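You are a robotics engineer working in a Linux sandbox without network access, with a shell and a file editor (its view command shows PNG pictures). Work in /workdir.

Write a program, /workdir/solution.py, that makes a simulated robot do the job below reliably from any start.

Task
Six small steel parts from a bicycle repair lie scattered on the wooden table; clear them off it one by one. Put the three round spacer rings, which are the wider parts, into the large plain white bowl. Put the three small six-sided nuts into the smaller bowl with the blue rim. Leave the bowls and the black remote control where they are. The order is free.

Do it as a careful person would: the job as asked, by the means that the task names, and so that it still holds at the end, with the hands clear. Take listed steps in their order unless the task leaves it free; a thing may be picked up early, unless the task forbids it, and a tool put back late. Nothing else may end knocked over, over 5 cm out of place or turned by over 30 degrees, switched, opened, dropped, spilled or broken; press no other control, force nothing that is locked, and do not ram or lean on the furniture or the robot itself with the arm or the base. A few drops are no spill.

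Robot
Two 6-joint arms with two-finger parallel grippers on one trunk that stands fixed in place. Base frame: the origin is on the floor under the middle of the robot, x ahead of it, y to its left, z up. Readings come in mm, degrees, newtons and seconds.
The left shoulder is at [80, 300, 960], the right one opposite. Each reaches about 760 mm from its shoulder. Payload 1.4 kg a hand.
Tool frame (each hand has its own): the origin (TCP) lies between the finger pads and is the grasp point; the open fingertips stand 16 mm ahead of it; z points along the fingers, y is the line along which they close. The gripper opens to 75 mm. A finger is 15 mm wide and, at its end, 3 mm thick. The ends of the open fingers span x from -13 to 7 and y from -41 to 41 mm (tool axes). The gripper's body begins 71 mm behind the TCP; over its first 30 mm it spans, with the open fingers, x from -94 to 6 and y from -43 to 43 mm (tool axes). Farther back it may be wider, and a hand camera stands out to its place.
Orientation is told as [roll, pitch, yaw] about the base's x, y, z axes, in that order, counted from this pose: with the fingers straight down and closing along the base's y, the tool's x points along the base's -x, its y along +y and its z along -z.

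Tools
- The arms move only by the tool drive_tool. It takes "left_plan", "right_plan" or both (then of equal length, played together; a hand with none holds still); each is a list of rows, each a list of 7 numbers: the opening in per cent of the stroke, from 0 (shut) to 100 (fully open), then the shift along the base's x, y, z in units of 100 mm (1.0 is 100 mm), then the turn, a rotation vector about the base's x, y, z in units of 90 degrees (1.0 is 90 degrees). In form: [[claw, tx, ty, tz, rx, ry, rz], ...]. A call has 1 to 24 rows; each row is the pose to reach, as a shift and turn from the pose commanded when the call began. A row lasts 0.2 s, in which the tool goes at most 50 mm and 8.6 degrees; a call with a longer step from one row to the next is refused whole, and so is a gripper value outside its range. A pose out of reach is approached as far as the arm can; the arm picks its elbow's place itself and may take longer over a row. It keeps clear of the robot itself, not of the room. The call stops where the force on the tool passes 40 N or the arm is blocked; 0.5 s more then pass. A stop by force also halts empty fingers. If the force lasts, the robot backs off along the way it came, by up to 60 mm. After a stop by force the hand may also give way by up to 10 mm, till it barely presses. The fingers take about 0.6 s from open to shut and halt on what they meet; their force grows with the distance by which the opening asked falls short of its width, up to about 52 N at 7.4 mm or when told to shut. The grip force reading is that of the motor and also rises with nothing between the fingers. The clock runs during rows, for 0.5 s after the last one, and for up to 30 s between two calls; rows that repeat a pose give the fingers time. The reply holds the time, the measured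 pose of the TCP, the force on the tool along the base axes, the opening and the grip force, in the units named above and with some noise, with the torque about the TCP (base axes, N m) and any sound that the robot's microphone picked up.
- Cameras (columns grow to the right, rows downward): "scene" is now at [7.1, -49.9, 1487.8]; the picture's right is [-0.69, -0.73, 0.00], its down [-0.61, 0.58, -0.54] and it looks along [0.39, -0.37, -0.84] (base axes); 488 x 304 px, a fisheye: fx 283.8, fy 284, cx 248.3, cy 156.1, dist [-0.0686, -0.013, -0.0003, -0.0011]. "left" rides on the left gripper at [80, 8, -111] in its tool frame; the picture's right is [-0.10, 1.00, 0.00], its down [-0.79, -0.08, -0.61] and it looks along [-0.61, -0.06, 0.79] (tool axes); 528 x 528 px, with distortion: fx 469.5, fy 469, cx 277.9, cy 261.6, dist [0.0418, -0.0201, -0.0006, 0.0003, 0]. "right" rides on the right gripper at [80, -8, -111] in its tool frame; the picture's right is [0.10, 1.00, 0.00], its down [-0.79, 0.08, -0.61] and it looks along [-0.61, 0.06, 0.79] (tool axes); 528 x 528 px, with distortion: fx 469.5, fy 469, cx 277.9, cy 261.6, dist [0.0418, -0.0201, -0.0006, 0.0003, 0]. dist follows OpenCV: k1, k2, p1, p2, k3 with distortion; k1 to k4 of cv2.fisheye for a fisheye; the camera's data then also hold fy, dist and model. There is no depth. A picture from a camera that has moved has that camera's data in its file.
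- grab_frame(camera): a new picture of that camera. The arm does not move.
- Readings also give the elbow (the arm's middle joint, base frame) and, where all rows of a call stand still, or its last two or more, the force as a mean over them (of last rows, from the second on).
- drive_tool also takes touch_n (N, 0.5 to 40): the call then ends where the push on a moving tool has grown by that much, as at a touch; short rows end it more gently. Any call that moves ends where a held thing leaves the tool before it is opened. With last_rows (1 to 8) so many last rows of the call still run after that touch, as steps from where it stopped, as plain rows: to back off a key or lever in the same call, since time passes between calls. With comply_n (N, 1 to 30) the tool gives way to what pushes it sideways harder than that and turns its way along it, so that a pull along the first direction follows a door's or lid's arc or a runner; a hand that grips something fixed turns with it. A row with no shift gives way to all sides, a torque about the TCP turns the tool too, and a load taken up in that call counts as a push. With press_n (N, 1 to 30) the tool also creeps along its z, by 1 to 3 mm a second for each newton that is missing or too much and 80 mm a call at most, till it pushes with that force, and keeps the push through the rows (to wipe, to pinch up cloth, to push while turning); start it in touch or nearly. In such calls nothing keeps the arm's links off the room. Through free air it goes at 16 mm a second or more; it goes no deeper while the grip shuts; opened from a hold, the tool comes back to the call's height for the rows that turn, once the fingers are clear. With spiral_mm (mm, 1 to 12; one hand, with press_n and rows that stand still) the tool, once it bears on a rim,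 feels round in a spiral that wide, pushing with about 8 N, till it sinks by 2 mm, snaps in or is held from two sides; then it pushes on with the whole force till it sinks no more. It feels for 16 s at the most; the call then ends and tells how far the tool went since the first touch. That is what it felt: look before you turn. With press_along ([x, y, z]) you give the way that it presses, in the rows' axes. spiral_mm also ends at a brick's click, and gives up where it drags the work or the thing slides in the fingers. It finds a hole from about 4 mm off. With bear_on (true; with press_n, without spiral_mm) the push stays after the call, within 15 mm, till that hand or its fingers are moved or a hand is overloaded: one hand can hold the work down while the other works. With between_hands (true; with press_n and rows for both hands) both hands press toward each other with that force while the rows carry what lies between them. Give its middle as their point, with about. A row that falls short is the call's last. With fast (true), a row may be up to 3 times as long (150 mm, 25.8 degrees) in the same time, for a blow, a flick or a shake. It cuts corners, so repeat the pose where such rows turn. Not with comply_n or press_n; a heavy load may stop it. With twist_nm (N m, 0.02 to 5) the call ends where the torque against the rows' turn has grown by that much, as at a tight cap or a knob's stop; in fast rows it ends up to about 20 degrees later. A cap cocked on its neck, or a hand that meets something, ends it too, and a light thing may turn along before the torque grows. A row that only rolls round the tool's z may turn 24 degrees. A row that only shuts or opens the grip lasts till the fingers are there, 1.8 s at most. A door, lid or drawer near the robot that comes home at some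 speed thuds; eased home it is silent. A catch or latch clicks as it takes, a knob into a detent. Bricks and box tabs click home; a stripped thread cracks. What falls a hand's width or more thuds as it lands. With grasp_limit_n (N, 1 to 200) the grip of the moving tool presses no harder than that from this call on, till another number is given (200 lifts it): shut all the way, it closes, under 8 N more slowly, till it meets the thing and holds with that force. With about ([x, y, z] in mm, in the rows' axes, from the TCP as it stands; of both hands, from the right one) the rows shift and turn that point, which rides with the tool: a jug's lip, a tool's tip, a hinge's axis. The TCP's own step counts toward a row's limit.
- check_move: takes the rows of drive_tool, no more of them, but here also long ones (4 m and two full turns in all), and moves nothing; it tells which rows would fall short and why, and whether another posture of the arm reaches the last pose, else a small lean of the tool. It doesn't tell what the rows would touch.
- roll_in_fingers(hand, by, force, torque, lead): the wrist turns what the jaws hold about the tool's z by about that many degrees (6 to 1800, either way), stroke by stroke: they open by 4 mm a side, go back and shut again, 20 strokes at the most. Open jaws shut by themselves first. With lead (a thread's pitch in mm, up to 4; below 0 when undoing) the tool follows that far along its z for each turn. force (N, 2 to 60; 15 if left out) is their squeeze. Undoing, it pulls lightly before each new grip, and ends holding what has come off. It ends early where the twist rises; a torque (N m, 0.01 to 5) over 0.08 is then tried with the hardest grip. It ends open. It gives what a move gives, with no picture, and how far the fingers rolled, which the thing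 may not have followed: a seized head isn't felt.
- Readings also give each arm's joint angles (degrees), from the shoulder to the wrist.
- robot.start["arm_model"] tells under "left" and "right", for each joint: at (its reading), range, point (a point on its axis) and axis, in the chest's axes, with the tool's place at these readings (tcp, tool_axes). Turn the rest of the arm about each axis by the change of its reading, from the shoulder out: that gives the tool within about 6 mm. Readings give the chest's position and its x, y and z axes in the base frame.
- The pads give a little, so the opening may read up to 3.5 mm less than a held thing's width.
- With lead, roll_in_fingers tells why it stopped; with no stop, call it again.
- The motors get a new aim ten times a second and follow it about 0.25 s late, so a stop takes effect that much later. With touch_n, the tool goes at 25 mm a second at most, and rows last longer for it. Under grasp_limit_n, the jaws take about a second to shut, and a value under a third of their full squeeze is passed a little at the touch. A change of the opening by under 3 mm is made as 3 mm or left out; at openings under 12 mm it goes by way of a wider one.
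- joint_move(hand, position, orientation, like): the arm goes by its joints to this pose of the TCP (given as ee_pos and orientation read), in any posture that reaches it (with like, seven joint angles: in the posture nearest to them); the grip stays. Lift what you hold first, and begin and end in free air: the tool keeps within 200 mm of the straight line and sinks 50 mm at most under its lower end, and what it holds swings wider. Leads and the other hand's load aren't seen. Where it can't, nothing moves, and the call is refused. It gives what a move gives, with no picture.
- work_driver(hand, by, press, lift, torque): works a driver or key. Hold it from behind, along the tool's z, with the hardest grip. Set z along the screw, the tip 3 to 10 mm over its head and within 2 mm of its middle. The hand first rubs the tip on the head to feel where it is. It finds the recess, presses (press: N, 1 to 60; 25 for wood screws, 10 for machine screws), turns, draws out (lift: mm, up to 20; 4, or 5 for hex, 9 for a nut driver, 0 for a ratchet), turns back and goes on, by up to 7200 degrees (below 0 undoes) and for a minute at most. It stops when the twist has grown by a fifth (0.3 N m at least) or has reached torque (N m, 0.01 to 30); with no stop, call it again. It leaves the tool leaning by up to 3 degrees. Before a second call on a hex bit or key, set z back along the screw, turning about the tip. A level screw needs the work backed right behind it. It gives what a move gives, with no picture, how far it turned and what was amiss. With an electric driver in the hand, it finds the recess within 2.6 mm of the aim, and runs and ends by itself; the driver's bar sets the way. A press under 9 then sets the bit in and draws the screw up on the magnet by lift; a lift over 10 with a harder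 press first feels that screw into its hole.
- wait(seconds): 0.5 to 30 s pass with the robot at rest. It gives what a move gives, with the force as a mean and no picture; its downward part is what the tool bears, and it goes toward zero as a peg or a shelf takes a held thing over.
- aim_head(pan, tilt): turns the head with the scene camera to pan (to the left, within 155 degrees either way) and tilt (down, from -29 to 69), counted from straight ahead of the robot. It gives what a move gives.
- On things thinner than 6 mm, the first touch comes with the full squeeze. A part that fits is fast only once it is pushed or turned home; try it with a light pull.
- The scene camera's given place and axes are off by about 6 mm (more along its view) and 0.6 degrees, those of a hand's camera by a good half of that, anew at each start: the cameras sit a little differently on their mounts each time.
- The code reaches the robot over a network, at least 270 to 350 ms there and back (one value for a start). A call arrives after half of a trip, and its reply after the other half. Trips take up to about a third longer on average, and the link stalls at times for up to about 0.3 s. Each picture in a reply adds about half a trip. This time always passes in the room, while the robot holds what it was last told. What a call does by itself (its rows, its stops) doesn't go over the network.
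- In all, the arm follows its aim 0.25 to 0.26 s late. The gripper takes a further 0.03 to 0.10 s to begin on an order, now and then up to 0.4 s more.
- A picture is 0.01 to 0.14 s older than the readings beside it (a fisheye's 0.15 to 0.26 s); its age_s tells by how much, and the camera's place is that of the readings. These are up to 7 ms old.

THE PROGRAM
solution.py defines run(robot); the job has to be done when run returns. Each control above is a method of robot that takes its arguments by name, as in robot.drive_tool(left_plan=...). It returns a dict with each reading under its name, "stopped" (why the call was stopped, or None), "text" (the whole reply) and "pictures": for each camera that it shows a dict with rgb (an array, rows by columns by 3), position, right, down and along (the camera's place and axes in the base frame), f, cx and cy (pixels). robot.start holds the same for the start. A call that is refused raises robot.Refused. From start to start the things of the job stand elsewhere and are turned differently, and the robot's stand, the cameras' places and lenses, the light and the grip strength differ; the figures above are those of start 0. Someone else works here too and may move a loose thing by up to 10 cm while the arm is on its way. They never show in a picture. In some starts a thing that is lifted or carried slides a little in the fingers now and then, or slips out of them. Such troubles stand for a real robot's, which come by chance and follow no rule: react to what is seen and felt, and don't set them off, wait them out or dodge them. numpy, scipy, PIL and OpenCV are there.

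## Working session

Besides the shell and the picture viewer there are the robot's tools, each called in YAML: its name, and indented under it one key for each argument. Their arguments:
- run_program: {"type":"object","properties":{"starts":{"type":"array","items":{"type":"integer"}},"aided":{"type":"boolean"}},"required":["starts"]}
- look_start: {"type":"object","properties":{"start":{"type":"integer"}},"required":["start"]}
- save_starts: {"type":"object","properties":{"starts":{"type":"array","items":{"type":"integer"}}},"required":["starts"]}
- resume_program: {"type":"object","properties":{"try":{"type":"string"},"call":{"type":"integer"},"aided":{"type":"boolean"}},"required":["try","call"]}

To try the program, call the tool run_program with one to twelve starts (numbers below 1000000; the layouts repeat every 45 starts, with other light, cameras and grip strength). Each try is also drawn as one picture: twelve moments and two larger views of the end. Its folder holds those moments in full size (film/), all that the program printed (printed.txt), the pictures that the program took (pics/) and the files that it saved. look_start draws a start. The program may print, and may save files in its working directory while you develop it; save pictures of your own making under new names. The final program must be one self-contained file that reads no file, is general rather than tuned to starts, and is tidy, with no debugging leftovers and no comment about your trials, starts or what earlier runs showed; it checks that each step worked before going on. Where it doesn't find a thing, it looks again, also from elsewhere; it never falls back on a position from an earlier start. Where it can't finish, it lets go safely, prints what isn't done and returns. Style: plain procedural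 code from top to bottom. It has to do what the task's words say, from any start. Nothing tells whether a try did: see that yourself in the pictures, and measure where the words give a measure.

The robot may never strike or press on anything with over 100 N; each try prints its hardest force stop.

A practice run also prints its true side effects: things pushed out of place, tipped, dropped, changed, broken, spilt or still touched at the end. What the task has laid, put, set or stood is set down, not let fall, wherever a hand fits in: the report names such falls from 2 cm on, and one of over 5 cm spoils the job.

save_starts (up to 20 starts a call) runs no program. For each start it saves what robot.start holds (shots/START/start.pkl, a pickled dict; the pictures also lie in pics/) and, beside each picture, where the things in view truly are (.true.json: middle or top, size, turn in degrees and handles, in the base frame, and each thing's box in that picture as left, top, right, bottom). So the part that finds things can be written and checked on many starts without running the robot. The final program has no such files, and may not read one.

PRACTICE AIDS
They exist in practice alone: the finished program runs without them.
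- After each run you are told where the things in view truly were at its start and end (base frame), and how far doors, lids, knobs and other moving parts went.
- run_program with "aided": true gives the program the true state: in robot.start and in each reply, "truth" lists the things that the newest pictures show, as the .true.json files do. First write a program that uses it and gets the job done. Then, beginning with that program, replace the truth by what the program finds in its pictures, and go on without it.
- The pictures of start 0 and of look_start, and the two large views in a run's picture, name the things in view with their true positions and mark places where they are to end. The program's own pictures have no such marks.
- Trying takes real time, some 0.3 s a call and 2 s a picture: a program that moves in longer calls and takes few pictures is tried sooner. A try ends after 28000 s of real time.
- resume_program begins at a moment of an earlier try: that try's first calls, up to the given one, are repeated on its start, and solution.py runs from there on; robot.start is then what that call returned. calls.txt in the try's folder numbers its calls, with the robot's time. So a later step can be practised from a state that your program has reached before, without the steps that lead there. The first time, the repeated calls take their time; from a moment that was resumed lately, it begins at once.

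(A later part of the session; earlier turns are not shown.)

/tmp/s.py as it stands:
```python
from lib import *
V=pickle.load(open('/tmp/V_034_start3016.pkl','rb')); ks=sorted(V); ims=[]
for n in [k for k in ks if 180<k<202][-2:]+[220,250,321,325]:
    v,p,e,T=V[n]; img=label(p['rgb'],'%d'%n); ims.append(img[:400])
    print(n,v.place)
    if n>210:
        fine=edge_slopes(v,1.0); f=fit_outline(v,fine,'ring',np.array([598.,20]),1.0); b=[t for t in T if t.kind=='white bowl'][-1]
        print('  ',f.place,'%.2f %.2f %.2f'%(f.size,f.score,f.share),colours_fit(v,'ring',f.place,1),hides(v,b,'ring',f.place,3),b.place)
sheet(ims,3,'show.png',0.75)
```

```bash
cd /workdir/dev; cat src/70_job.py
```

```text
# ---------------------------------------------------------------- looking around

def look_at(world, arms, spot, **wishes):
    """Looks at a spot with whichever of these arms sees it best, in each round from another side."""
    wishes.setdefault("aside", (0, 30, -30)[world.round % 3])
    plan = min((plan_view(arm, spot, **wishes) for arm in arms), key=lambda plan: plan.cost)
    return np.isfinite(plan.cost) and swing_to(world, plan.arm, plan.joints) and look(world, plan.arm)


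def overview(world):
    """Spots at which the head camera sees something, with the arms out of its way."""
    for tilt in (55, 45, 62):
        world.robot.aim_head(pan=0, tilt=tilt)
        for arm in world.arms:
            park(world, arm)
        world.robot.wait(seconds=0.5)
        view = make_view(world.robot.grab_frame(camera="scene")["pictures"]["scene"])
        ground = map_table(world, view)
        if ground.any():
            return odd_spots(view, ground)
    return []


def grid_spots(world):
    """A coarse grid over the table, as far as it is within reach."""
    return [spot for spot in CELLS[30::60, 40::80].swapaxes(0, 1).reshape(-1, 2)
            if is_table(world, spot) and min(reach_to(arm, spot) for arm in world.arms) < 720]


def first_views(world, arm, spots):
    """Looks at the nearest parts from several sides, so that the calibration can begin."""
    wishes = [dict(aside=-30, distance=340), dict(aside=30), dict(lean=25)]
    for group in (spots, grid_spots(world)):
        for spot in sorted(group, key=lambda spot: reach_to(arm, spot)):
            before = -1
            while before < arm.views < FIRST_VIEWS:
                before = arm.views
                look_at(world, [arm], spot, **wishes[arm.views])


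def inspect(world, spots):
    """Looks closely at each spot that no known thing accounts for, then at and around the bowls with both arms."""
    for spot in spots:
        if not any(length(spot - thing.place) < RADIUS[thing.kind] + 25 for thing in on_table(world, *BOWLS, *PARTS)):
            look_at(world, world.arms, spot, height=20)
    for arm in world.arms:
        for bowl in sorted(known_bowls(world), key=lambda bowl: reach_to(arm, bowl.place)):
            if world.delivered or arm.side not in bowl.seen_by:
                look_at(world, [arm], bowl.place, height=HEIGHT[bowl.kind])


def survey(world, spots):
    """Calibrates the arms and finds the things, taking nothing that was seen before for granted."""
    world.things, world.sightings = [], []
    for arm in world.arms:
        arm.errors, arm.views, arm.linked = NO_ERRORS, 0, False
        first_views(world, arm, spots)
    inspect(world, spots)


def bowls_jump(world):
    """Bowls that turn up at a new place again and again show that the calibration has gone wrong."""
    return sum(thing.kind in BOWLS for thing in world.things) > len(BOWLS) + 1


def sweep(world):
    """Searches the table within reach with the hand cameras, beginning behind the bowls."""
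    spots = [bowl.place + (RADIUS[bowl.kind] + 40) * direction(bearing(bowl.place) + swing)
             for bowl in known_bowls(world) for swing in (-50, 50)]
    for spot in spots + grid_spots(world):
        if all_found(world):
            break
        look_at(world, world.arms, spot, distance=360)


def all_found(world):
    return all(on_table(world, BOWL_FOR[kind]) and
               len(on_table(world, kind)) + world.delivered.count(kind) >= PARTS_OF_A_KIND for kind in PARTS)


# ---------------------------------------------------------------- moving one part

def holds(arm, kind):
    return arm.opening == 0 and WIDTH[kind] - 9 < arm.width < WIDTH[kind] + 2


def let_go(world, arm, kind):
    """Opens the fingers a little wider than a part. True once they are clear of it."""
    for _ in range(3):
        set_opening(world, arm, WIDTH[kind] + LET_GO)
        if arm.width > WIDTH[kind] + 2:
            return True
    return False


def pick(world, arm, part):
    """Comes down on a part in stages, looking at each. Returns the grasp if the part is held."""
    grasp = plan_grasp(world, arm, part)
    if not np.isfinite(grasp.cost):
        return None
    world.tried.append(grasp)
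    arm.opening = grasp.opening
    for heights, step, elbow in (((100, 55), 35, BENT), ((14,), 15, STRETCHED)):
        landing = grip_place(part.place - grasp.short * grasp.ahead, grasp.axes)
        arrived = glide(world, arm, [(landing + [0, 0, height], grasp.axes) for height in heights], step, elbow)
        look(world, arm)
        if not (arrived and part.present):
            return None
    goal = grip_place(part.place - grasp.ahead, grasp.axes)  # the fingertips skid a little as they land
    glide(world, arm, [(goal, grasp.axes)], 6, STRETCHED)
    for slack, highest in ((2.0, 1.5), (2.5, 2.5), (3.0, 4.0), (4.0, 5.5)):
        settle(world, arm, goal - [0, 0, 1.5], grasp.axes)
        look(world, arm)
        if not part.present:
            return None
        place, axes = true_pose(arm, arm.joints)
        hover = (place + axes @ TIP)[2] - TABLE
        # Where the table is higher than reckoned, the part also lies nearer along its line of sight.
        goal = grip_place(part.place - np.clip(hover, 0, 3) * grasp.ahead, grasp.axes)
        missing = length((goal - place)[:2])
        if missing < slack and hover < highest:
            set_opening(world, arm, 0.0)
            return grasp if holds(arm, part.kind) else None
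        if missing > 4:  # too far to slide on the table
            glide(world, arm, [(goal + [0, 0, 14], grasp.axes)], 6, STRETCHED)
            glide(world, arm, [(goal, grasp.axes)], 6, STRETCHED)
    return None


def draw_clear(world, arm, kind):
    """Draws low fingers and what they hold out from under a bowl's rim, which they would lift."""
    place, axes = true_pose(arm, arm.command)
    pad = place + axes @ PAD
    for bowl in known_bowls(world):
        under = RADIUS[bowl.kind] + RADIUS[kind] + 6 - length(pad[:2] - bowl.place)
        if under > 0 and pad[2] < TABLE + 30:
            away = under * direction(bearing(pad[:2] - bowl.place))
            glide(world, arm, [(place + at_height(away, 12.0), axes)], 8, STRETCHED)


def carry(world, arm, kind, grasp, goal):
    """Takes a held part to a pose, or as low over it as is safe. False if it is lost on the way."""
    start, start_axes = true_pose(arm, arm.command)
    corners = np.array(plan_route(world, arm, kind, start[:2], goal.place[:2]))
    marks = np.r_[0, np.cumsum(length(np.diff(corners, axis=0)) + 1e-6)]
    swing = turn_vector(goal.axes @ start_axes.T)
    share = np.linspace(0, 1, int(max(marks[-1] / 28, length(swing) / 5.5)) + 2)
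    xy = np.column_stack([np.interp(share * marks[-1], marks, values) for values in corners.T])
    axes = turn(np.outer(share, swing)) @ start_axes
    points = np.vstack([part_points(kind, grasp.axes), hand_points(arm, WIDTH[kind])])
    heights = np.full(len(share), lowest_height(relief(world), 24, xy, axes, points).max() + 16)
    heights = np.maximum(heights, start[2] + share * (goal.place[2] - start[2]))
    return glide(world, arm, zip(at_height(xy, heights), axes), 35) and holds(arm, kind)


def approach_bowl(world, arm, kind, grasp):
    """Carries a part to its bowl and makes sure where that stands. Returns the release."""
    release = plan_drop_off(world, arm, kind, grasp.axes)
    if not np.isfinite(release.cost):
        return None
    wishes = [dict(distance=260), dict(distance=340, aside=30), dict(distance=380, aside=-30)]
    for wish in wishes if release.tilt > 35 else [None] + wishes:  # a steep hand sees the rim from over the release
        bowl = bowl_for(world, kind)
        goal = plan_view(arm, bowl.place, HEIGHT[bowl.kind], **wish) if wish else release
        if not (np.isfinite(goal.cost) and carry(world, arm, kind, grasp, goal)):
            return None
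        view = look(world, arm)
        if bowl_for(world, kind).seen_in is view:
            release = plan_drop_off(world, arm, kind, grasp.axes)
            if not np.isfinite(release.cost):
                return None
            there = length(release.place[:2] - goal.place[:2]) < 15
            return release if there or carry(world, arm, kind, grasp, release) else None
    return None


def set_down(world, arm, kind, release):
    """Lowers a held part gently and lets go if it has come low enough. True if it was let go there."""
    glide(world, arm, [(at_height(release.place[:2], true_pose(arm, arm.command)[0][2]), release.axes)])
    above = true_pose(arm, arm.command)
    aim, missing = release.place, release.place - above[0]
    for _ in range(4):
        glide(world, arm, [(aim, release.axes)], 1 + length(missing) / 9, STRETCHED)
        rest(world, arm)
        missing = release.place - true_pose(arm, arm.joints)[0]
        if length(missing) < 3 or not holds(arm, kind):
            break
        aim = aim + missing * min(0.85, 12 / length(missing))
    there = holds(arm, kind) and length(missing) < 12 and release.over_table - missing[2] < HIGHEST_RELEASE
    released = there and let_go(world, arm, kind)
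    glide(world, arm, [above], 15, STRETCHED)
    return released


def choose_arm(world, part):
    """The arm that best takes a part: one that also reaches its bowl, else one that can pass it on."""
    grasps = [plan_grasp(world, arm, part) for arm in world.arms]
    axes = [grasp.axes if np.isfinite(grasp.cost) else tool_axes(0.0, 12.0) for grasp in grasps]
    releases = np.array([plan_drop_off(world, arm, part.kind, each).cost for arm, each in zip(world.arms, axes)])
    costs = [grasp.cost for grasp in grasps] + 2 * np.minimum(releases, 200 + releases.min())
    return world.arms[costs.argmin()] if np.isfinite(costs.min()) else None


def bring(world, arm, part, grasp):
    """Puts a held part into its bowl, else on the table for another try. True if it is in the bowl."""
    kind = part.kind
    release = approach_bowl(world, arm, kind, grasp)
    if release and set_down(world, arm, kind, release):
        return True
    if not holds(arm, kind):  # it has slipped out
        return False
    for spot in (meeting_spot(world), part.place, part.place):
        release = plan_release(world, arm, kind, grasp.axes, spot, 3.0)
        if holds(arm, kind) and np.isfinite(release.cost) and carry(world, arm, kind, grasp, release):
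            set_down(world, arm, kind, release)
    return False


def deliver(world, part):
    """One try at a part. True if it is in its bowl."""
    arm = choose_arm(world, part)
    part.tries += 1
    if arm is None:  # out of reach, if it is a part at all
        view = look_at(world, world.arms, part.place)
        part.present &= part.seen_in is view
        return False
    grasp = look_at(world, [arm], part.place) and part.present and pick(world, arm, part)
    part.present &= not grasp
    draw_clear(world, arm, part.kind)
    done = bool(grasp) and bring(world, arm, part, grasp)
    if done:
        world.delivered.append(part.kind)
    if arm.opening == 0:
        let_go(world, arm, part.kind)
    rise(world, arm, TABLE + 100)
    arm.opening = STROKE
    return done


# ---------------------------------------------------------------- the job

def next_part(world):
    parts = [part for part in on_table(world, *PARTS) if part.tries < 3 and len(on_table(world, *BOWLS)) == 2]
    return min(parts, key=lambda part: (part.tries, part.kind, part.place[0]), default=None)


def report(world):
    for kind in PARTS:
        seen = len(on_table(world, kind))
        unseen = max(PARTS_OF_A_KIND - world.delivered.count(kind) - seen, 0)
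        if bowl_for(world, kind) is None:
            print(f"Not done: the {BOWL_FOR[kind]} was not found.")
        if seen or unseen:
            print(f"Not done: of the {kind}s, {seen} still lie on the table and {unseen} could not be found.")
        else:
            print(f"The {kind}s are in the {BOWL_FOR[kind]}.")


def run(robot):
    arms = [make_arm(robot.start, index, side) for index, side in enumerate(("right", "left"))]
    world = Record(robot=robot, arms=arms, delivered=[], tried=[], round=0)
    spots = overview(world)
    survey(world, spots)
    tries, sweeps = 20, 2
    while tries:
        if bowls_jump(world) and on_table(world, *PARTS):
            world.round += 1
            survey(world, spots)
        if next_part(world) is None:
            if all_found(world) or not sweeps:
                break
            sweeps -= 1
            sweep(world)
        while tries and next_part(world) is not None:
            tries -= 1
            if not deliver(world, next_part(world)):
                break
        world.round += 1
        spots = overview(world)
        inspect(world, spots)
    for arm in world.arms:
        park(world, arm)
    report(world)
```

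```bash
cd /workdir/dev; cat src/40_find.py src/42_head.py src/45_calib.py
```

```text
# ---------------------------------------------------------------- finding things in a picture

SIGHT_RANGE = 520.0  # how far off a hand camera still makes out a part

# The edge by which a thing is found: its radius, and how much warmer the colour is outside it.
EDGE_RADIUS = {"ring": 17.0, "nut": 9.5, "white bowl": 75.0, "blue bowl": 49.0}
EDGE_STEP = {"ring": 0.05, "nut": 0.05, "white bowl": 0.025, "blue bowl": -0.05}

# How well an edge has to match and what share of it has to show; it takes more to believe in a new thing.
LEAST = {"ring": Record(score=0.7, share=0.7, new_score=0.82, new_share=0.9),
         "nut": Record(score=0.7, share=0.7, new_score=0.82, new_share=0.9),
         "white bowl": Record(score=0.5, share=0.4, new_score=0.7, new_share=0.7),
         "blue bowl": Record(score=0.75, share=0.4, new_score=0.9, new_share=0.7)}

# How far an outline's size may be off; a glint can cut off one side of a part.
SIZE_ERROR = {"ring": 0.23, "nut": 0.23, "white bowl": 0.13, "blue bowl": 0.13}


def outline(kind, yaw, count):
    """Points of the edge that shows best: a part's top face, a bowl's rim. Yaw is a flat's normal."""
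    angle = (np.arange(count) + 0.5) * 360 / count
    radius = EDGE_RADIUS[kind] / (np.cos(np.radians(angle % 60 - 30)) if kind == "nut" else np.ones(count))
    return radius[:, None] * direction(angle + yaw - 30)


def edge_slopes(view, blur):
    """Slopes of warmth and light along columns and rows; NaN on the gripper."""
    slopes = [ndimage.gaussian_filter(image, blur, order) * np.hypot(blur, 1)
              for image in (view.warmth, view.light) for order in ((0, 1), (1, 0))]
    return np.where(view.free[..., None], np.stack(slopes, -1), np.nan).astype(np.float32)


def outline_match(view, slopes, kind, outlines, softness=1.0):
    """How well outlines follow edges with warmer ground outside, and the share of each in view."""
    pixels = project(view, at_height(outlines, TABLE + HEIGHT[kind]))
    along = np.roll(pixels, -1, 1) - np.roll(pixels, 1, 1)
    along /= length(along)[..., None] + 1e-9
    outward = along[..., ::-1] * [-1, 1]
    found = sample(slopes, pixels) / softness
    warmer = (found[..., :2] * outward).sum(-1)
    across, lengthwise = (np.abs((found[..., 2:] * way).sum(-1)) for way in (outward, along))
    evidence = np.tanh(warmer / EDGE_STEP[kind]) + 0.5 * (np.tanh(across / 0.1) - np.tanh(lengthwise / 0.1))
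    share = np.isfinite(evidence).mean(-1)
    return np.nan_to_num(evidence).mean(-1) / np.maximum(share, 0.45), share


def fit_outline(view, coarse, fine, kind, near, size):
    """Fits a thing's place and size, then a part's yaw or the slant that a camera's errors give to a bowl's rim."""
    per_height = (near - view.place[:2]) / (view.place[2] - TABLE - HEIGHT[kind])

    def match(values, slopes, softness):
        edge = values[2] * outline(kind, values[3] if kind == "nut" else 0, 120)
        if kind in BOWLS:
            edge += np.outer(edge @ np.radians(values[3:]), per_height)
        return [value[0] for value in outline_match(view, slopes, kind, values[:2] + edge[None], softness)]

    def misfit(values, slopes):
        return (0.01 * length(values[3:]) ** 2 if kind in BOWLS else 0) - match(values, slopes, 2.5)[0]

    shapes = {"ring": [0], "nut": range(0, 60, 10)}.get(kind, [(0, 0)])
    best = min((np.r_[near, size * factor, shape] for factor in (0.96, 1, 1.04) for shape in shapes),
               key=lambda values: misfit(values, fine))
    steps = [1.0, 1.0, 0.02, 6.0] if kind in PARTS else [2.0, 2.0, 0.02, 0.7, 0.7]
    for slopes in (fine,) if kind in PARTS else (coarse, fine):
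        options = {"initial_simplex": np.vstack([best, best + np.diag(steps)]), "xatol": 0.1, "fatol": 1e-3}
        best = minimize(misfit, best, (slopes,), method="Nelder-Mead", options={**options, "maxfev": 250}).x
    score, share = match(best, fine, 1.0)
    return Record(kind=kind, place=best[:2], size=best[2], yaw=best[3], score=score, share=share)


def rough_outlines(view, slopes, kind, slack):
    """Places and sizes, best first, at which a round outline fits. Slack is the doubt about size."""
    stride, beyond, spacing = (3, 0, 0.14) if kind in PARTS else (6, 90, 0.05)
    rows, columns = view.value.shape
    pixels = np.stack(np.meshgrid(np.arange(-beyond, columns + beyond, stride),
                                  np.arange(-beyond, rows + beyond, stride)), -1)
    lines = sight_lines(view, pixels) @ view.axes.T
    distance = (TABLE + HEIGHT[kind] - view.place[2]) / np.minimum(lines[..., 2], -1e-6)
    places = view.place[:2] + distance[..., None] * lines[..., :2]
    near = (distance > 0) & (distance < SIGHT_RANGE) & (lines[..., 2] < -0.28)
    if not near.any():
        return []
    sizes = np.exp(spacing * np.arange(-int(slack / spacing), int(slack / spacing) + 1))
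    score = np.zeros(sizes.shape + near.shape)
    for layer, size in zip(score, sizes):
        layer[near] = outline_match(view, slopes, kind, places[near, None] + size * outline(kind, 0, 18))[0]
    peaks = np.argwhere((score == ndimage.maximum_filter(score, (1, 7, 7))) & (score > 0.35))
    peaks = peaks[np.argsort(-score[tuple(peaks.T)])]
    return [(places[row, column], sizes[layer]) for layer, row, column in peaks]


def colours_fit(view, kind, place, size, bowls):
    """A bowl is bright and pale inside; a part has wood around it, which the hand or a bowl may shade."""
    spread = RADIUS[kind] + 7 if kind in PARTS else 0.7 * RADIUS[kind]
    pixels = project(view, at_height(place + size * spread * direction(np.arange(0, 360, 10)), TABLE + HEIGHT[kind]))
    free, value, warmth = (sample(image, pixels[None])[0] for image in (view.free, view.value, view.warmth))
    coloured = warmth > 0 if kind in PARTS else warmth < max(0.8 * view.wood_warmth, 0.18)
    shaded = (length(at_height(place, TABLE) - view.place) < 200 or
              any(0.85 < length(place - bowl.place) / RADIUS[bowl.kind] < 1.7 for bowl in bowls))
    good = (free > 0.5) & (value > (0.15 if shaded and kind in PARTS else 0.4) * view.brightness) & coloured
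    return good.sum() > 0.6 * max((free > 0.5).sum(), 25 if kind in PARTS else 10)


def hides(view, thing, kind, place, rim=0.0):
    """Whether a thing lies in the way from the camera to the top of another of this kind."""
    top = at_height(place, TABLE + HEIGHT[kind])
    heights = TABLE + HEIGHT[thing.kind] * np.array([0.5, 0.75, 1.0])
    passed = view.place + np.outer((heights - view.place[2]) / (top[2] - view.place[2]), top - view.place)
    return (length(passed[:, :2] - thing.place) < (RADIUS[thing.kind] + rim) * np.array([0.9, 0.97, 1])).any()


def find_things(view, kinds, slack, bowls):
    """Fits of all things of these kinds that a hand camera shows, apart from the known bowls' contents."""
    coarse, fine = edge_slopes(view, 1.8 if kinds is PARTS else 3.0), edge_slopes(view, 1.0)
    found = []
    for kind in kinds:
        others = [bowl for bowl in bowls if bowl.kind != kind]
        fits = []
        for place, size in rough_outlines(view, coarse, kind, slack):
            hidden = any(hides(view, thing, kind, place) for thing in others + found)
            if len(fits) < (8 if kind in PARTS else 3) and not hidden and colours_fit(view, kind, place, size, bowls):
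                fits.append(fit_outline(view, coarse, fine, kind, place, size))
        for fit in sorted(fits, key=lambda fit: -fit.score):
            least, size_error = LEAST[kind], abs(np.log(max(fit.size, 0.1)))
            sound = fit.score > least.score and fit.share > least.share and size_error < SIZE_ERROR[kind]
            fit.certain = fit.score > least.new_score and fit.share > least.new_share and size_error < slack + 0.07
            second_bowl = kind in BOWLS and any(other.kind == kind for other in found)
            hidden = any(hides(view, thing, kind, fit.place, 3.0) for thing in others + found)
            if sound and not second_bowl and not hidden:
                found.append(fit)
    return found


def find_fingertip(view, guess):
    """The pixel of a dark fingertip that points up in the picture, against a bright ground."""
    column, row = np.round(guess).astype(int)
    box = view.value[max(row - 35, 0):row + 55, max(column - 40, 0):column + 40]
    if box.shape != (90, 80):
        return None
    dark, bright = np.percentile(box[60:], 10), np.median(box[:20])
    patches = ndimage.label(box < (dark + bright) / 2)[0]
    lowest = patches[-1][patches[-1] > 0]
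    if bright < dark + 70 or not len(lowest):
        return None
    finger = patches == np.bincount(lowest).argmax()
    top = np.argmax(finger.sum(1) >= 3)
    if not 3 <= top <= 65 or finger[top + 2].sum() > 16 or finger[top + 14].sum() > 30:
        return None
    return np.array([column - 40 + np.nonzero(finger[top + 1:top + 5])[1].mean(), row - 35 + top - 0.5])


# ---------------------------------------------------------------- the map of the table

CELL = 2.0
CELLS = np.stack(np.meshgrid(np.arange(100, 1100, CELL), np.arange(-800, 800, CELL), indexing="ij"), -1)


def disc(radius):
    size = 2 * round(radius / CELL) + 1
    return cv2.getStructuringElement(cv2.MORPH_ELLIPSE, (size, size))


def map_value(chart, places):
    index = np.rint((places[..., :2] - CELLS[0, 0]) / CELL).astype(int)
    return chart[np.clip(index[..., 0], 0, chart.shape[0] - 1), np.clip(index[..., 1], 0, chart.shape[1] - 1)]


def on_map(view, image):
    return np.nan_to_num(sample(image, project(view, at_height(CELLS, TABLE + 5))))


def is_table(world, places):
    return map_value(world.table, places) & ~map_value(world.remote, places)


def largest_patch(mask):
    patches = ndimage.label(mask)[0]
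    return ((patches == np.bincount(patches[patches > 0], minlength=1).argmax()) & mask).astype(np.uint8)


def map_table(world, view):
    """Maps the table and the remote control on it. Overexposure can turn the table's wood white."""
    value, whiteness, warmth = (on_map(view, image) for image in (view.value, view.whiteness, view.warmth))
    wood = (whiteness > 0.68 * np.percentile(whiteness, 85)) & ((warmth > 0.03) | (whiteness > 240))
    wood = largest_patch(cv2.morphologyEx(wood.astype(np.uint8), cv2.MORPH_OPEN, disc(8)) > 0)
    # The top is a rectangle, though shadows notch its edges and stools stick out from under them.
    top = np.outer(*(ndimage.binary_fill_holes(count > 0.6 * count.max()) for count in (wood.sum(1), wood.sum(0))))
    in_sight = np.zeros_like(wood)
    if (wood & top).any():
        cv2.fillConvexPoly(in_sight, cv2.convexHull(cv2.findNonZero(wood & top)), 1)
    inner = cv2.erode(in_sight, disc(10), borderValue=0) > 0
    black = (inner & (value < 0.5 * np.percentile(value, 85))).astype(np.uint8)
    remote = largest_patch(cv2.morphologyEx(black, cv2.MORPH_CLOSE, disc(20)) > 0)
    world.table = cv2.dilate(top.astype(np.uint8), disc(16)) > 0
    world.remote = cv2.dilate(remote * (remote.sum() * CELL ** 2 > 4000), disc(16)) > 0
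    return inner & ~world.remote


def odd_spots(view, ground):
    """Spots that are darker or colder than the ground around them, by more than the wood's grain is."""
    oddness = 0.0
    for image, weight in ((on_map(view, view.light), 1.0), (on_map(view, view.warmth), 0.5)):
        oddness += weight * (cv2.morphologyEx(image * ground, cv2.MORPH_CLOSE, disc(24)) - image) * ground
    oddness = cv2.GaussianBlur(oddness, (0, 0), 8 / CELL)
    least = min(0.015 + 2 * np.percentile(oddness[ground], 90), 0.125)
    return list(CELLS[(oddness == cv2.dilate(oddness, disc(30))) & (oddness > least)])


# ---------------------------------------------------------------- calibration
# Every sighting of a thing or a fingertip gives three linear equations in the errors of
# the arm that saw it and in the thing's place. All of them are solved together.

FIRST_VIEWS = 3  # views of parts that an arm needs before its places are trusted


def make_sighting(arm, view, line, distance, depth_doubt, point, in_tool):
    """Equations which say that a point, of the room or the tool, lies on a line of sight."""
    trials = arm.errors + np.vstack([NO_ERRORS, np.diag(0.1 * ERROR_SIZES)])
    place, axes = true_chain(arm, view.joints, trials)[:2]
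    camera, camera_axes = camera_pose(arm, place, axes, trials)
    depth = np.outer(line, line)
    weight = (np.eye(3) - depth) / (0.5 + 0.0015 * distance) + depth / (depth_doubt * distance)
    target = place + axes @ point if in_tool else point
    miss = (apply(camera_axes.swapaxes(1, 2), target - camera) - distance * line) @ weight
    by_errors = (miss[1:] - miss[0]).T / (0.1 * ERROR_SIZES)
    by_place = (0 if in_tool else 1) * weight @ camera_axes[0].T[:, :2]
    return Record(arm=arm, thing=None, by_errors=by_errors, by_place=by_place, trust=1.0,
                  value=by_errors @ arm.errors + by_place @ point[:2] - miss[0])


def equations(world, sighting, thing):
    """A sighting's three rows in the whole system."""
    count = len(ERROR_SIZES)
    rows = np.zeros((3, 2 * count + 2 * len(world.things)))
    rows[:, sighting.arm.index * count:][:, :count] = sighting.by_errors
    if thing is not None:
        rows[:, 2 * count + 2 * thing.index:][:, :2] = sighting.by_place
    return rows


def calibrate(world):
    """Least squares over all sightings, with less trust in those that disagree."""
    rows = np.array([equations(world, sighting, sighting.thing) for sighting in world.sightings])
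    values = np.array([sighting.value for sighting in world.sightings])
    trust = np.array([sighting.trust for sighting in world.sightings])
    prior = np.diag(np.r_[ERROR_SIZES ** -2, ERROR_SIZES ** -2, np.full(2 * len(world.things), 1e-9)])
    for _ in range(5):
        weighted = (rows * trust[:, None, None]).reshape(-1, len(prior))
        world.doubt = np.linalg.inv(prior + weighted.T @ rows.reshape(-1, len(prior)))
        world.unknowns = world.doubt @ weighted.T @ values.ravel()
        trust = 1 / (1 + (length(rows @ world.unknowns - values) / 3) ** 2)
    errors, places = np.split(world.unknowns, [2 * len(ERROR_SIZES)])
    for arm, value in zip(world.arms, errors.reshape(2, -1)):
        arm.errors = value
    for thing, value in zip(world.things, places.reshape(-1, 2)):
        thing.place = value
    for sighting, value in zip(world.sightings, trust):
        sighting.trust = value


def surprise(world, sighting, thing):
    """By how many standard deviations a sighting misses a known thing."""
    rows = equations(world, sighting, thing)
    miss = rows @ world.unknowns - sighting.value
    return np.sqrt(miss @ np.linalg.solve(np.eye(3) + rows @ world.doubt @ rows.T, miss))


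def place_camera(arm, view):
    view.place, view.axes = camera_pose(arm, *true_pose(arm, view.joints), arm.errors)


def note_fingertips(world, arm, view):
    place, axes = true_pose(arm, view.joints)
    for side in (-1, 1) if arm.width > 14 else ():
        tip = np.array([6.6, side * (arm.width / 2 + 1.5), 13.7])
        pixel = find_fingertip(view, project(view, place + axes @ tip))
        if pixel is not None:
            distance = length(tip - arm.camera_place)
            world.sightings.append(make_sighting(arm, view, sight_lines(view, pixel), distance, 1.0, tip, True))
            calibrate(world)


def mark_jaws(arm, view):
    """Between open fingers the view is free, however dark it is there; a held part covers it."""
    place, axes = true_pose(arm, view.joints)
    column, row = project(view, place + axes @ PAD)
    radius = view.focal[0] * (arm.width / 2 + (-3 if arm.opening else 7)) / length(PAD - arm.camera_place)
    rows, columns = np.indices(view.free.shape)
    view.free[np.hypot(rows - row, columns - column) < radius] = arm.opening > 0


def note_things(world, arm, view, fits):
    """Enters what a picture shows: as a known thing where one fits, else as a new one."""
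    waiting = []
    for fit in fits:
        top = at_height(fit.place, TABLE + HEIGHT[fit.kind])
        seen = (top - view.place) @ view.axes / fit.size
        depth_doubt = (0.05 if fit.kind in PARTS else 0.012) / fit.share ** 2
        waiting.append((fit, make_sighting(arm, view, seen / length(seen), length(seen), depth_doubt, top, False)))
    while waiting:
        pairs = [(surprise(world, sighting, thing), index, thing)
                 for index, (fit, sighting) in enumerate(waiting) for thing in on_table(world, fit.kind)
                 if thing.seen_in is not view and (arm.linked or thing.kind in BOWLS or arm.side in thing.seen_by)]
        size, index, thing = min(pairs, key=lambda pair: pair[0], default=(np.inf, 0, None))
        fit, sighting = waiting.pop(index if size < 6 else 0)
        if size >= 6:
            if not fit.certain:
                continue
            for old in on_table(world, *PARTS) if fit.kind in PARTS else on_table(world, fit.kind):
                old.present = fit.kind in PARTS and (old.seen_in is view or length(old.place - fit.place) > 18)
            thing = Record(kind=fit.kind, index=len(world.things), present=True, seen_by=set(), tries=0)
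            world.things.append(thing)
        sighting.thing, thing.yaw, thing.seen_in = thing, fit.yaw, view
        thing.seen_by.add(arm.side)
        for each in world.arms:
            each.linked |= len(thing.seen_by) == 2
        world.sightings.append(sighting)
        calibrate(world)


def on_table(world, *kinds):
    return [thing for thing in world.things if thing.present and thing.kind in kinds]


def plainly_in_view(world, view, thing):
    """Whether a picture would surely show a thing if it still lay at its place."""
    edge = at_height(thing.place + (RADIUS[thing.kind] + 5) * direction(np.arange(0, 360, 15)),
                     TABLE + HEIGHT[thing.kind])
    way = edge.mean(0) - view.place
    covered = any(hides(view, bowl, thing.kind, thing.place, RADIUS[thing.kind] + 5)
                  for bowl in on_table(world, *BOWLS) if HEIGHT[bowl.kind] > HEIGHT[thing.kind])
    share = (sample(view.free, project(view, edge)[None]) > 0.5).mean()
    near_and_steep = length(way) < min(0.85 * SIGHT_RANGE, -2.2 * way[2])
    return share > (0.95 if thing.kind in PARTS else 0.8) and near_and_steep and not covered


def forget_missing(world, view):
    """Drops things that a picture should have shown, and parts that are only a glint under a bowl's rim."""
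    for thing in on_table(world, *BOWLS, *PARTS):
        thing.present = thing.seen_in is view or not plainly_in_view(world, view, thing)
    for bowl in on_table(world, *BOWLS):
        for part in on_table(world, *PARTS):
            part.present = length(part.place - bowl.place) > 0.9 * RADIUS[bowl.kind]


def look(world, arm):
    """Takes a picture with a hand camera and brings the calibration and the things up to date."""
    rest(world, arm)
    view = make_view(world.robot.grab_frame(camera=arm.side)["pictures"][arm.side])
    axes = view.axes @ arm.camera_axes.T
    view.joints = joints_read(arm, view.place - axes @ arm.camera_place, axes, arm.joints)
    place_camera(arm, view)
    if arm.opening:
        note_fingertips(world, arm, view)
    place_camera(arm, view)
    mark_jaws(arm, view)
    calibrated = arm.views >= FIRST_VIEWS
    for kinds in (BOWLS, PARTS) if calibrated else (PARTS,):
        fits = find_things(view, kinds, 0.06 if calibrated else 0.16, known_bowls(world))
        note_things(world, arm, view, [fit for fit in fits if is_table(world, fit.place)])
        place_camera(arm, view)
    if calibrated:
        forget_missing(world, view)
    arm.views += any(thing.seen_in is view for thing in world.things)
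    return view
```

```bash
cd /workdir/dev; cat t_calls.py; echo ------; cat t_show.py; echo -----; cat inject2.py; echo ----; cat build.sh; cat s.py; ls ../runs/038_start3019 ../runs/038_start3017
```

```text
from lib import *
a,b=int(sys.argv[2]),int(sys.argv[3])
for name,st,L in logs(sys.argv[1]):
    for i in range(a,b+1):
        e=L[i-1]; r=e.get('r',{}); k=e['k']
        if e['name']=='grab_frame': print(i,'grab'); continue
        side=sys.argv[4]
        rows=np.array(k.get(side+'_plan',np.zeros((0,7))))
        print(i,e['name'][:5],len(rows),'to',(rows[-1,1:4]*100 if len(rows) else ''),'t %.1f'%r['clock'],'pos',np.array(r[side+'_ee_pos']),'J',np.array(r[side+'_joint angles'])[[0,1,3,4,5]],'F',np.array(r[side+'_ft_force']),'w',r[side+'_width'],(r.get('stopped') or '')[:17])
------
from lib import *
pat=sys.argv[1]; ids=[int(a) for a in sys.argv[2:]]
for name,st,L in logs(pat):
    ims=[]
    for i in ids:
        e=L[i-1]
        for c,p in e['r']['pictures'].items():
            img=label(p['rgb'],'%d %s age %s'%(i,c,p.get('age_s')))
            print(i,c,np.array(e['last'].get(c+'_joint angles',0)),'state',e.get('state',{}).get('joints'), [(NAME.get(t['name'],t['name']),t.get('middle')) for t in e['r'].get('truth',[]) if t['name']!='bay table'])
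            ims.append(img)
    sheet(ims,min(len(ims),4),'show.png',0.7 if len(ims)>2 else 1)
-----


# sabotage: a false first link, and parts tucked under the rims
SAB = {}
_note_things = note_things
def note_things(world, arm, view, fits):
    if 'rng' not in world.__dict__:
        seed = int(abs(world.robot.start['right_joint angles'][0] * 1000 + world.robot.start['pictures']['scene']['position'][0] * 100))
        world.rng = np.random.default_rng(seed); world.tuck = {'ring': 1, 'nut': 1}; world.false = world.rng.random() < 0.6
    for fit in fits:
        if world.false and fit.kind in BOWLS and not arm.linked and any(arm.side not in b.seen_by for b in on_table(world, fit.kind)):
            world.false = False; fit.place = fit.place + [30, 30]; note('FALSE LINK'); fits = [fit]; break
    _note_things(world, arm, view, fits)
_bring2 = bring
def bring(world, arm, part, grasp):
    kind = part.kind
    if world.tuck[kind]:
        world.tuck[kind] -= 1
        bowl = bowl_for(world, kind); d = world.rng.uniform(*((70, 84) if kind == 'ring' else (48, 60)))
        fake = Record(kind=kind, yaw=0, place=bowl.place - d * direction(heading_to(arm, bowl.place) + world.rng.uniform(-35, 35)))
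        g = plan_grasp(world, arm, fake)
        if np.isfinite(g.cost):
            far = grip_place(fake.place - 30 * g.ahead, g.axes)
            carry(world, arm, kind, grasp, Record(place=far + [0, 0, 100], axes=g.axes))
            glide(world, arm, [(far + [0, 0, 14], g.axes), (grip_place(fake.place, g.axes) + [0, 0, 8], g.axes)], 12, STRETCHED)
            let_go(world, arm, kind); draw_clear(world, arm, kind); note('TUCKED', kind, d, fake.place)
            return False
    return _bring2(world, arm, part, grasp)
_survey = survey
def survey(world, spots):
    note('SURVEY'); _survey(world, spots)
----
cd /workdir/dev; cat src/*.py logproxy.py > ../solution.py; python3 -m py_compile ../solution.py && wc -l ../solution.py
from lib import *
(n,st,L),=logs('035_start3016'); arms=[make_arm(st,i,s) for i,s in enumerate(('right','left'))]
for kind,ds in (('ring',(68,72,76,80,84,90)),('nut',(47,51,55,59,63,68))):
    B=[Record(kind='white bowl',place=np.array([673.,3]),present=True),Record(kind='blue bowl',place=np.array([570.,-233]),present=True)]
    for ang in (166,120,240):
        o=[]
        for d in ds:
            part=Record(kind=kind,place=B[kind=='nut'].place+d*direction(ang),present=True,yaw=0)
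            w=Record(arms=arms,things=B+[part],remote=np.zeros(CELLS.shape[:2],bool),delivered=[],tried=[])
            g=min((plan_grasp(w,a,part) for a in arms),key=lambda g:g.cost)
            o.append('%d: '%d+('s%d o%d t%.0f h%.0f'%(g.short,g.opening,np.degrees(np.arccos(-g.axes[2,2])),bearing(g.ahead)) if np.isfinite(g.cost) else 'none'))
        print(kind,ang,' | '.join(o))
../runs/038_start3017:
calls.txt
film
film.png
log.pkl
notes.txt
pics
printed.txt
solution.py

../runs/038_start3019:
calls.txt
film
film.png
log.pkl
notes.txt
pics
printed.txt
solution.py
```

```bash
cd /workdir/dev; export OMP_NUM_THREADS=1 OPENBLAS_NUM_THREADS=1; cat lib.py | head -60; python3 t_calls.py 038_start3019 315 340 right; grep -n "" ../runs/038_start3019/notes.txt | tail -60
```

```text
import glob,pickle,json,sys,os,time
exec(compile(''.join(open(f).read() for f in sorted(glob.glob('/workdir/dev/src/*.py'))),'/tmp/all.py','exec'))
open('/tmp/all.py','w').write(''.join(open(f).read() for f in sorted(glob.glob('/workdir/dev/src/*.py'))))
np.set_printoptions(precision=1,suppress=True,linewidth=200)
NAME={'stem spacer':'ring','axle nut':'nut','cereal bowl':'white bowl','prep bowl':'blue bowl','television remote':'remote'}
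def logs(pat):
    for d in sorted(glob.glob('/workdir/runs/'+pat)):
        if os.path.exists(d+'/log.pkl'):
            st,L=pickle.load(open(d+'/log.pkl','rb')); yield d.split('/')[-1],st,L
def frames(L,cam=None):
    for i,e in enumerate(L):
        if e['name']=='grab_frame' and 'r' in e:
            for c,p in e['r']['pictures'].items():
                if cam is None or (cam=='hand' and c!='scene') or c==cam: yield i,c,p,e
def sheet(imgs,cols,path,scale=1):
    h=max(i.shape[0] for i in imgs); w=max(i.shape[1] for i in imgs)
    rows=(len(imgs)+cols-1)//cols; S=np.zeros((rows*h,cols*w,3),np.uint8)
    for k,i in enumerate(imgs): S[k//cols*h:k//cols*h+i.shape[0],k%cols*w:k%cols*w+i.shape[1]]=i
    if scale!=1: S=cv2.resize(S,None,fx=scale,fy=scale,interpolation=cv2.INTER_AREA)
    cv2.imwrite('/workdir/view/'+path,S[...,::-1])
def label(img,t):
    img=np.ascontiguousarray(img).copy(); cv2.putText(img,str(t),(4,16),0,.55,(255,0,255),2); return img
COL={'ring':(0,200,0),'nut':(255,0,0),'white bowl':(0,200,255),'blue bowl':(255,0,255)}
def draw(img,v,f,text=True,k=1):
    px=project(v,at_height(f.place+f.size*outline(f.kind,f.yaw,36),TABLE+HEIGHT[f.kind]))*k+(k-1)/2
    cv2.polylines(img,[np.round(np.clip(px,-2000,2000)*16).astype(np.int32)],True,COL[f.kind],1,cv2.LINE_AA,4)
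    if text:
        c=np.clip(px.mean(0),10,500*k)+[12,{'ring':-8,'nut':14}.get(f.kind,0)]
        cv2.putText(img,'%.2f/%.2f'%(f.score,f.size),tuple(c.astype(int)),0,.5,COL[f.kind],2)
def take_readings(arm, reply):
    arm.joints = joints_read(arm, *read_pose(reply, arm.side), np.array(reply[arm.side + "_joint angles"])[JOINTS])
    arm.width = reply[arm.side + "_width"]
315 wait 0 to  t 580.0 pos [ 217.9 -383.9 1022.2] J [-27.8  -9.5 103.8  86.3  90.2] F [ 1.3 -0.3  0. ] w 75.1 
316 grab
317 drive 0 to  t 583.0 pos [ 217.9 -383.9 1022.2] J [-27.8  -9.5 103.8  86.3  90.2] F [1.7 0.8 0.9] w 75.1 
318 drive 0 to  t 584.6 pos [ 217.9 -384.  1022.2] J [-27.8  -9.5 103.8  86.2  90.2] F [ 1.9 -0.6  0.6] w 75.1 
319 drive 0 to  t 586.3 pos [ 217.9 -383.9 1022.2] J [-27.8  -9.5 103.8  86.2  90.2] F [ 1.1 -0.9 -0.4] w 75.1 
320 drive 0 to  t 588.0 pos [ 217.9 -383.9 1022.2] J [-27.8  -9.5 103.8  86.2  90.2] F [ 1.4 -1.1  0.5] w 75.1 
321 wait 0 to  t 589.7 pos [ 217.9 -383.9 1022.2] J [-27.8  -9.5 103.8  86.2  90.2] F [ 0.4 -1.5  0. ] w 75.1 
322 grab
323 drive 0 to  t 592.0 pos [ 217.9 -383.9 1022.2] J [-27.8  -9.5 103.8  86.2  90.2] F [ 1.2 -0.1  0.3] w 75.1 
324 drive 0 to  t 593.6 pos [ 217.9 -383.9 1022.2] J [-27.8  -9.5 103.8  86.2  90.2] F [ 1.5 -0.4  1. ] w 75.1 
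325 drive 0 to  t 595.2 pos [ 217.9 -383.9 1022.2] J [-27.8  -9.5 103.8  86.2  90.2] F [-0.1  0.3 -0.6] w 75.1 
326 wait 0 to  t 596.9 pos [ 217.9 -383.9 1022.2] J [-27.8  -9.5 103.8  86.2  90.2] F [1.6 0.6 0.5] w 75.1 
327 grab
328 drive 0 to  t 599.8 pos [ 217.9 -383.9 1022.2] J [-27.8  -9.5 103.8  86.2  90.2] F [ 1.5 -1.1  0.6] w 75.1 
329 drive 0 to  t 601.6 pos [ 217.9 -383.9 1022.3] J [-27.8  -9.6 103.8  86.2  90.2] F [ 1.3 -0.9  0.1] w 75.1 
330 drive 0 to  t 607.5 pos [ 217.8 -383.9 1022.3] J [-27.8  -9.6 103.8  86.2  90.2] F [1.7 0.1 0.7] w 75.1 
331 wait 0 to  t 609.1 pos [ 217.8 -383.9 1022.3] J [-27.8  -9.6 103.8  86.2  90.2] F [-0.9 -0.6 -0.2] w 75.1 
332 grab
333 drive 0 to  t 614.8 pos [ 217.8 -383.9 1022.3] J [-27.8  -9.6 103.8  86.2  90.2] F [ 1.4  0.1 -0.6] w 75.1 
334 drive 0 to  t 616.5 pos [ 217.8 -383.9 1022.3] J [-27.8  -9.6 103.8  86.2  90.2] F [ 0.8 -0.5  1.4] w 75.1 
335 drive 0 to  t 620.2 pos [ 217.8 -383.9 1022.3] J [-27.8  -9.6 103.8  86.2  90.2] F [ 1.  -0.7  0.3] w 75.1 
336 wait 0 to  t 621.8 pos [ 217.8 -383.9 1022.3] J [-27.8  -9.6 103.8  86.2  90.2] F [-0.6 -0.7  0. ] w 75.1 
337 drive 0 to  t 623.8 pos [ 217.8 -383.9 1022.4] J [-27.8  -9.6 103.8  86.2  90.2] F [1.  0.2 0.4] w 75.1 
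338 wait 0 to  t 625.5 pos [ 217.8 -383.9 1022.4] J [-27.8  -9.6 103.8  86.2  90.2] F [ 0.6 -0.6  0. ] w 75.1 
339 drive 0 to  t 626.9 pos [ 217.8 -383.9 1022.4] J [-27.8  -9.6 103.8  86.2  90.2] F [ 0.7 -0.4  0.3] w 75.1 
340 drive 0 to  t 630.0 pos [ 217.8 -383.9 1022.4] J [-27.8  -9.6 103.8  86.2  90.2] F [ 1.7 -0.6  0.7] w 75.1 
39: 127 look left seen ['b7', 'n9', 'n10']
40: 130 look left seen ['b7', 'n10']
41: 133 look left seen []
42: 139 look left seen []
43: 144 look left seen []
44: 145 pick left nut 10 [560.2  65.5] OK present True width 20.4 elbow 77.5 cost 134.9 open 32.0 head -30 tilt 35
45: 149 look left seen ['b7', 'n9']
46: 157 release OK 21.7 head -26 tilt 36 [603.3  37.  794.5]
47: 162 look right seen ['b7', 'n9']
48: 165 look right seen ['n9']
49: 168 look right seen ['n9']
50: 172 look right seen []
51: 173 pick right nut 9 [658.3 -89.8] OK present True width 20.7 elbow 58.1 cost 14.6 open 46.0 head 24 tilt 40
52: 176 look right seen ['w6', 'b7']
53: 188 release OK 21.5 head 46 tilt 40 [606.   28.7 794. ]
54: 193 look left seen ['r3', 'r4', 'w6', 'b7']
55: 196 look left seen ['r3', 'r4', 'w6']
56: 199 look left seen ['r3', 'r4']
57: 205 look left seen ['r3', 'r4']
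58: 206 pick left ring 3 [441.9 223.3] OK present True width 28.9 elbow 104.6 cost 1.5 open 58.0 head -12 tilt 15
59: 210 TUCKED ring 81.9 [523.6 197. ]
60: 216 overview [[446.0, 132.0], [460.0, 356.0], [538.0, 200.0], [588.0, 36.0]]
61: 219 look right seen ['w6', 'b7']
62: 222 look right seen ['w6']
63: 226 look left seen ['w6', 'b7']
64: 229 look left seen ['b7']
65: 232 look left seen ['r5']
66: 235 look left seen ['r5']
67: 238 look left seen ['r5']
68: 244 look left seen ['r5']
69: 249 look left seen ['r5']
70: 250 pick left ring 5 [448.6 349.3] OK present True width 32.9 elbow 98.0 cost 1.0 open 58.0 head 7 tilt 10
71: 253 look left seen ['w6']
72: 260 release OK 19.4 head -8 tilt 24 [613.1 222.9 790.2]
73: 264 look left seen ['r4', 'b7']
74: 267 look left seen ['r4', 'b7']
75: 270 look left seen ['r4']
76: 276 look left seen ['r4']
77: 277 pick left ring 4 [451.1 134.5] OK present True width 30.0 elbow 85.6 cost 1.0 open 58.0 head -23 tilt 10
78: 280 look left seen ['w6']
79: 289 release OK 28.4 head -8 tilt 20 [584.  238.2 799.5]
80: 294 overview [[538.0, 200.0], [590.0, 32.0], [614.0, 242.0]]
81: 297 look right seen ['w6', 'b7', 'r11'] NEW r11 [527.2 196.8]
82: 300 look right seen ['w6']
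83: 304 look left seen ['w6']
84: 307 look left seen ['b7']
85: 310 look left seen ['w6', 'r11']
86: 313 look left seen ['r11']
87: 316 look left seen []
88: 322 look left seen []
89: 327 look left seen []
90: 328 pick left ring 11 [526.3 196. ] OK present True width 28.9 elbow 106.9 cost 80.4 open 42.0 head 22 tilt 44
91: 332 look left seen ['b7', 'w12'] NEW w12 [653.2 228.6] GONE w6
92: 340 release OK 26.7 head -37 tilt 40 [648.  217.9 798.2]
93: 345 overview [[588.0, 36.0], [616.0, 194.0], [630.0, 298.0], [662.0, 240.0]]
94: 348 look right seen ['b7', 'w12']
95: 351 look right seen ['w12']
96: 355 look left seen ['b7', 'w12']
97: 358 look left seen ['b7']
98: 359 cpu 97.8
```

```bash
cd /workdir/dev; export OMP_NUM_THREADS=1 OPENBLAS_NUM_THREADS=1; python3 t_calls.py 038_start3019 308 333 left; python3 t_show.py 038_start3019 307 310 313 316 322 327 332 | cut -c1-600
```

```text
308 joint 0 to  t 566.5 pos [482.  189.5 918. ] J [13.5 42.1 60.3 71.9 95. ] F [11.1 -2.   0.9] w 75.1 
309 wait 0 to  t 568.1 pos [481.3 188.9 917.9] J [13.6 42.  60.4 71.9 95. ] F [ 5.8 -0.7  0.2] w 75.1 
310 grab
311 drive 17 to [  44.1    8.4 -100.6] t 574.1 pos [523.8 194.8 830.3] J [ 19.2  32.6 104.1   9.8 116.8] F [-0.6 -0.2  2.2] w 42.2 
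312 wait 0 to  t 575.7 pos [523.8 194.8 830.4] J [ 19.2  32.6 104.1   9.7 116.8] F [-0.3 -0.3  2.2] w 42.2 
313 grab
314 drive 5 to [ -0.9   0.9 -40.9] t 578.4 pos [548.6 193.8 826.5] J [ 19.4  35.2 105.   -0.6 120. ] F [-4.9  0.1 12.1] w 42.2 
315 wait 0 to  t 580.0 pos [548.6 193.9 826.5] J [ 19.4  35.2 105.   -0.7 120.1] F [-2.9 -0.3 11.6] w 42.2 
316 grab
317 drive 5 to [ -0.9  -0.4 -14.1] t 583.0 pos [530.6 193.9 777.6] J [ 19.7  40.6 106.4  -2.2 118.6] F [ 1.9 -0.8  2.5] w 42.2 
318 drive 4 to [-10.7   1.6 -10.8] t 584.6 pos [520.1 195.4 769.3] J [ 19.2  40.5 107.4  -0.8 116.5] F [ 1.4 -0.6  1. ] w 42.2 
319 drive 4 to [10.6 -0.7  3.9] t 586.3 pos [523.  194.7 769.5] J [ 19.4  40.9 107.   -1.3 117.1] F [0.1 0.4 2.5] w 42.2 
320 drive 4 to [-4.4  1.7 -4.2] t 588.0 pos [522.8 195.4 768.3] J [ 19.4  41.  107.1  -1.5 117.3] F [-1.9 -0.1  3.2] w 42.2 
321 wait 0 to  t 589.7 pos [522.8 195.4 768.3] J [ 19.4  41.  107.1  -1.5 117.3] F [-1.4  0.2  3.2] w 42.2 
322 grab
323 drive 4 to [-2.5 -1.2 -2.4] t 592.0 pos [522.7 195.1 768.3] J [ 19.4  41.  107.   -1.4 117.3] F [-2.4  0.4  4.8] w 42.2 
324 drive 4 to [-1.8  0.8 -1.7] t 593.6 pos [522.6 195.1 768.2] J [ 19.4  41.1 106.8  -1.1 117.3] F [-2.4  0.5  3.7] w 42.2 
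325 drive 4 to [-2.1  0.6 -1.6] t 595.2 pos [522.7 195.5 768.1] J [ 19.4  41.1 106.8  -1.1 117.3] F [ 0.2 -1.7  5. ] w 42.2 
326 wait 0 to  t 596.9 pos [522.7 195.5 768.1] J [ 19.4  41.1 106.8  -1.2 117.3] F [-0.2 -0.2  6.1] w 42.2 
327 grab
328 drive 1 to [0. 0. 0.] t 599.8 pos [522.9 196.4 768. ] J [ 19.4  41.1 107.   -1.4 117.6] F [-0.3 -0.3  6.1] w 28.9 
329 drive 4 to [-5.2 -1.4 12. ] t 601.6 pos [517.7 196.  768.8] J [ 19.6  40.4 107.7  -0.7 117.6] F [ 0.8 -0.6  0.5] w 28.9 
330 drive 20 to [ 36.1  37.9 181.3] t 607.5 pos [539.6 233.7 946.3] J [ 7.6 37.5 62.7 57.2 89.3] F [-0.6 -0.3  0. ] w 28.9 
331 wait 0 to  t 609.1 pos [539.7 233.7 946.2] J [ 7.6 37.5 62.7 57.2 89.3] F [-3.9  0.1 -1.3] w 28.9 
332 grab
333 drive 12 to [107.9 -14.8 -68.2] t 614.8 pos [647.1 218.6 880.4] J [ 4.  58.  45.6 43.4 69.7] F [-16.   -0.4  -2.1] w 28.9 
307 left [ 33.6  47.3   0.   46.   64.7 106.9  34.5] state [ 33.6  47.2  46.3  64.5 106.9  34.5] [('ring', None), ('white bowl', None), ('ring', None), ('ring', None), ('nut', None), ('blue bowl', None), ('nut', None), ('nut', None)]
310 left [13.6 42.   0.  60.4 71.9 95.  32.3] state [13.6 42.  60.5 71.7 95.  32.3] [('ring', None), ('white bowl', None), ('ring', None), ('ring', None), ('nut', None), ('blue bowl', None), ('nut', None), ('remote power button', None), ('remote channel button', None), ('remote', None)]
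313 left [ 19.2  32.6   0.  104.1   9.7 116.8  33.5] state [ 19.2  32.7 104.2   9.5 116.8  33.5] [('ring', None), ('white bowl', None), ('ring', None), ('ring', None), ('blue bowl', None), ('remote power button', None), ('remote channel button', None), ('remote', None)]
316 left [ 19.4  35.2   0.  105.   -0.7 120.1  32.9] state [ 19.5  35.3 105.1  -0.8 120.1  32.9] [('ring', None), ('white bowl', None), ('ring', None), ('ring', None), ('blue bowl', None), ('remote power button', None), ('remote channel button', None), ('remote', None)]
322 left [ 19.4  41.    0.  107.1  -1.5 117.3  33.2] state [ 19.4  41.1 107.1  -1.7 117.3  33.2] [('ring', None), ('white bowl', None), ('ring', None), ('ring', None), ('blue bowl', None), ('remote power button', None), ('remote channel button', None), ('remote', None)]
327 left [ 19.4  41.1   0.  106.8  -1.2 117.3  33.2] state [ 19.4  41.2 106.9  -1.3 117.3  33.2] [('ring', None), ('white bowl', None), ('ring', None), ('ring', None), ('blue bowl', None), ('remote power button', None), ('remote channel button', None), ('remote', None)]
332 left [ 7.6 37.5  0.  62.7 57.2 89.3  0.5] state [ 7.6 37.5 62.9 57.  89.3  0.5] [('ring', None), ('white bowl', None), ('ring', None), ('ring', None), ('nut', None), ('blue bowl', None), ('nut', None), ('remote power button', None), ('remote channel button', None), ('remote', None)]
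```

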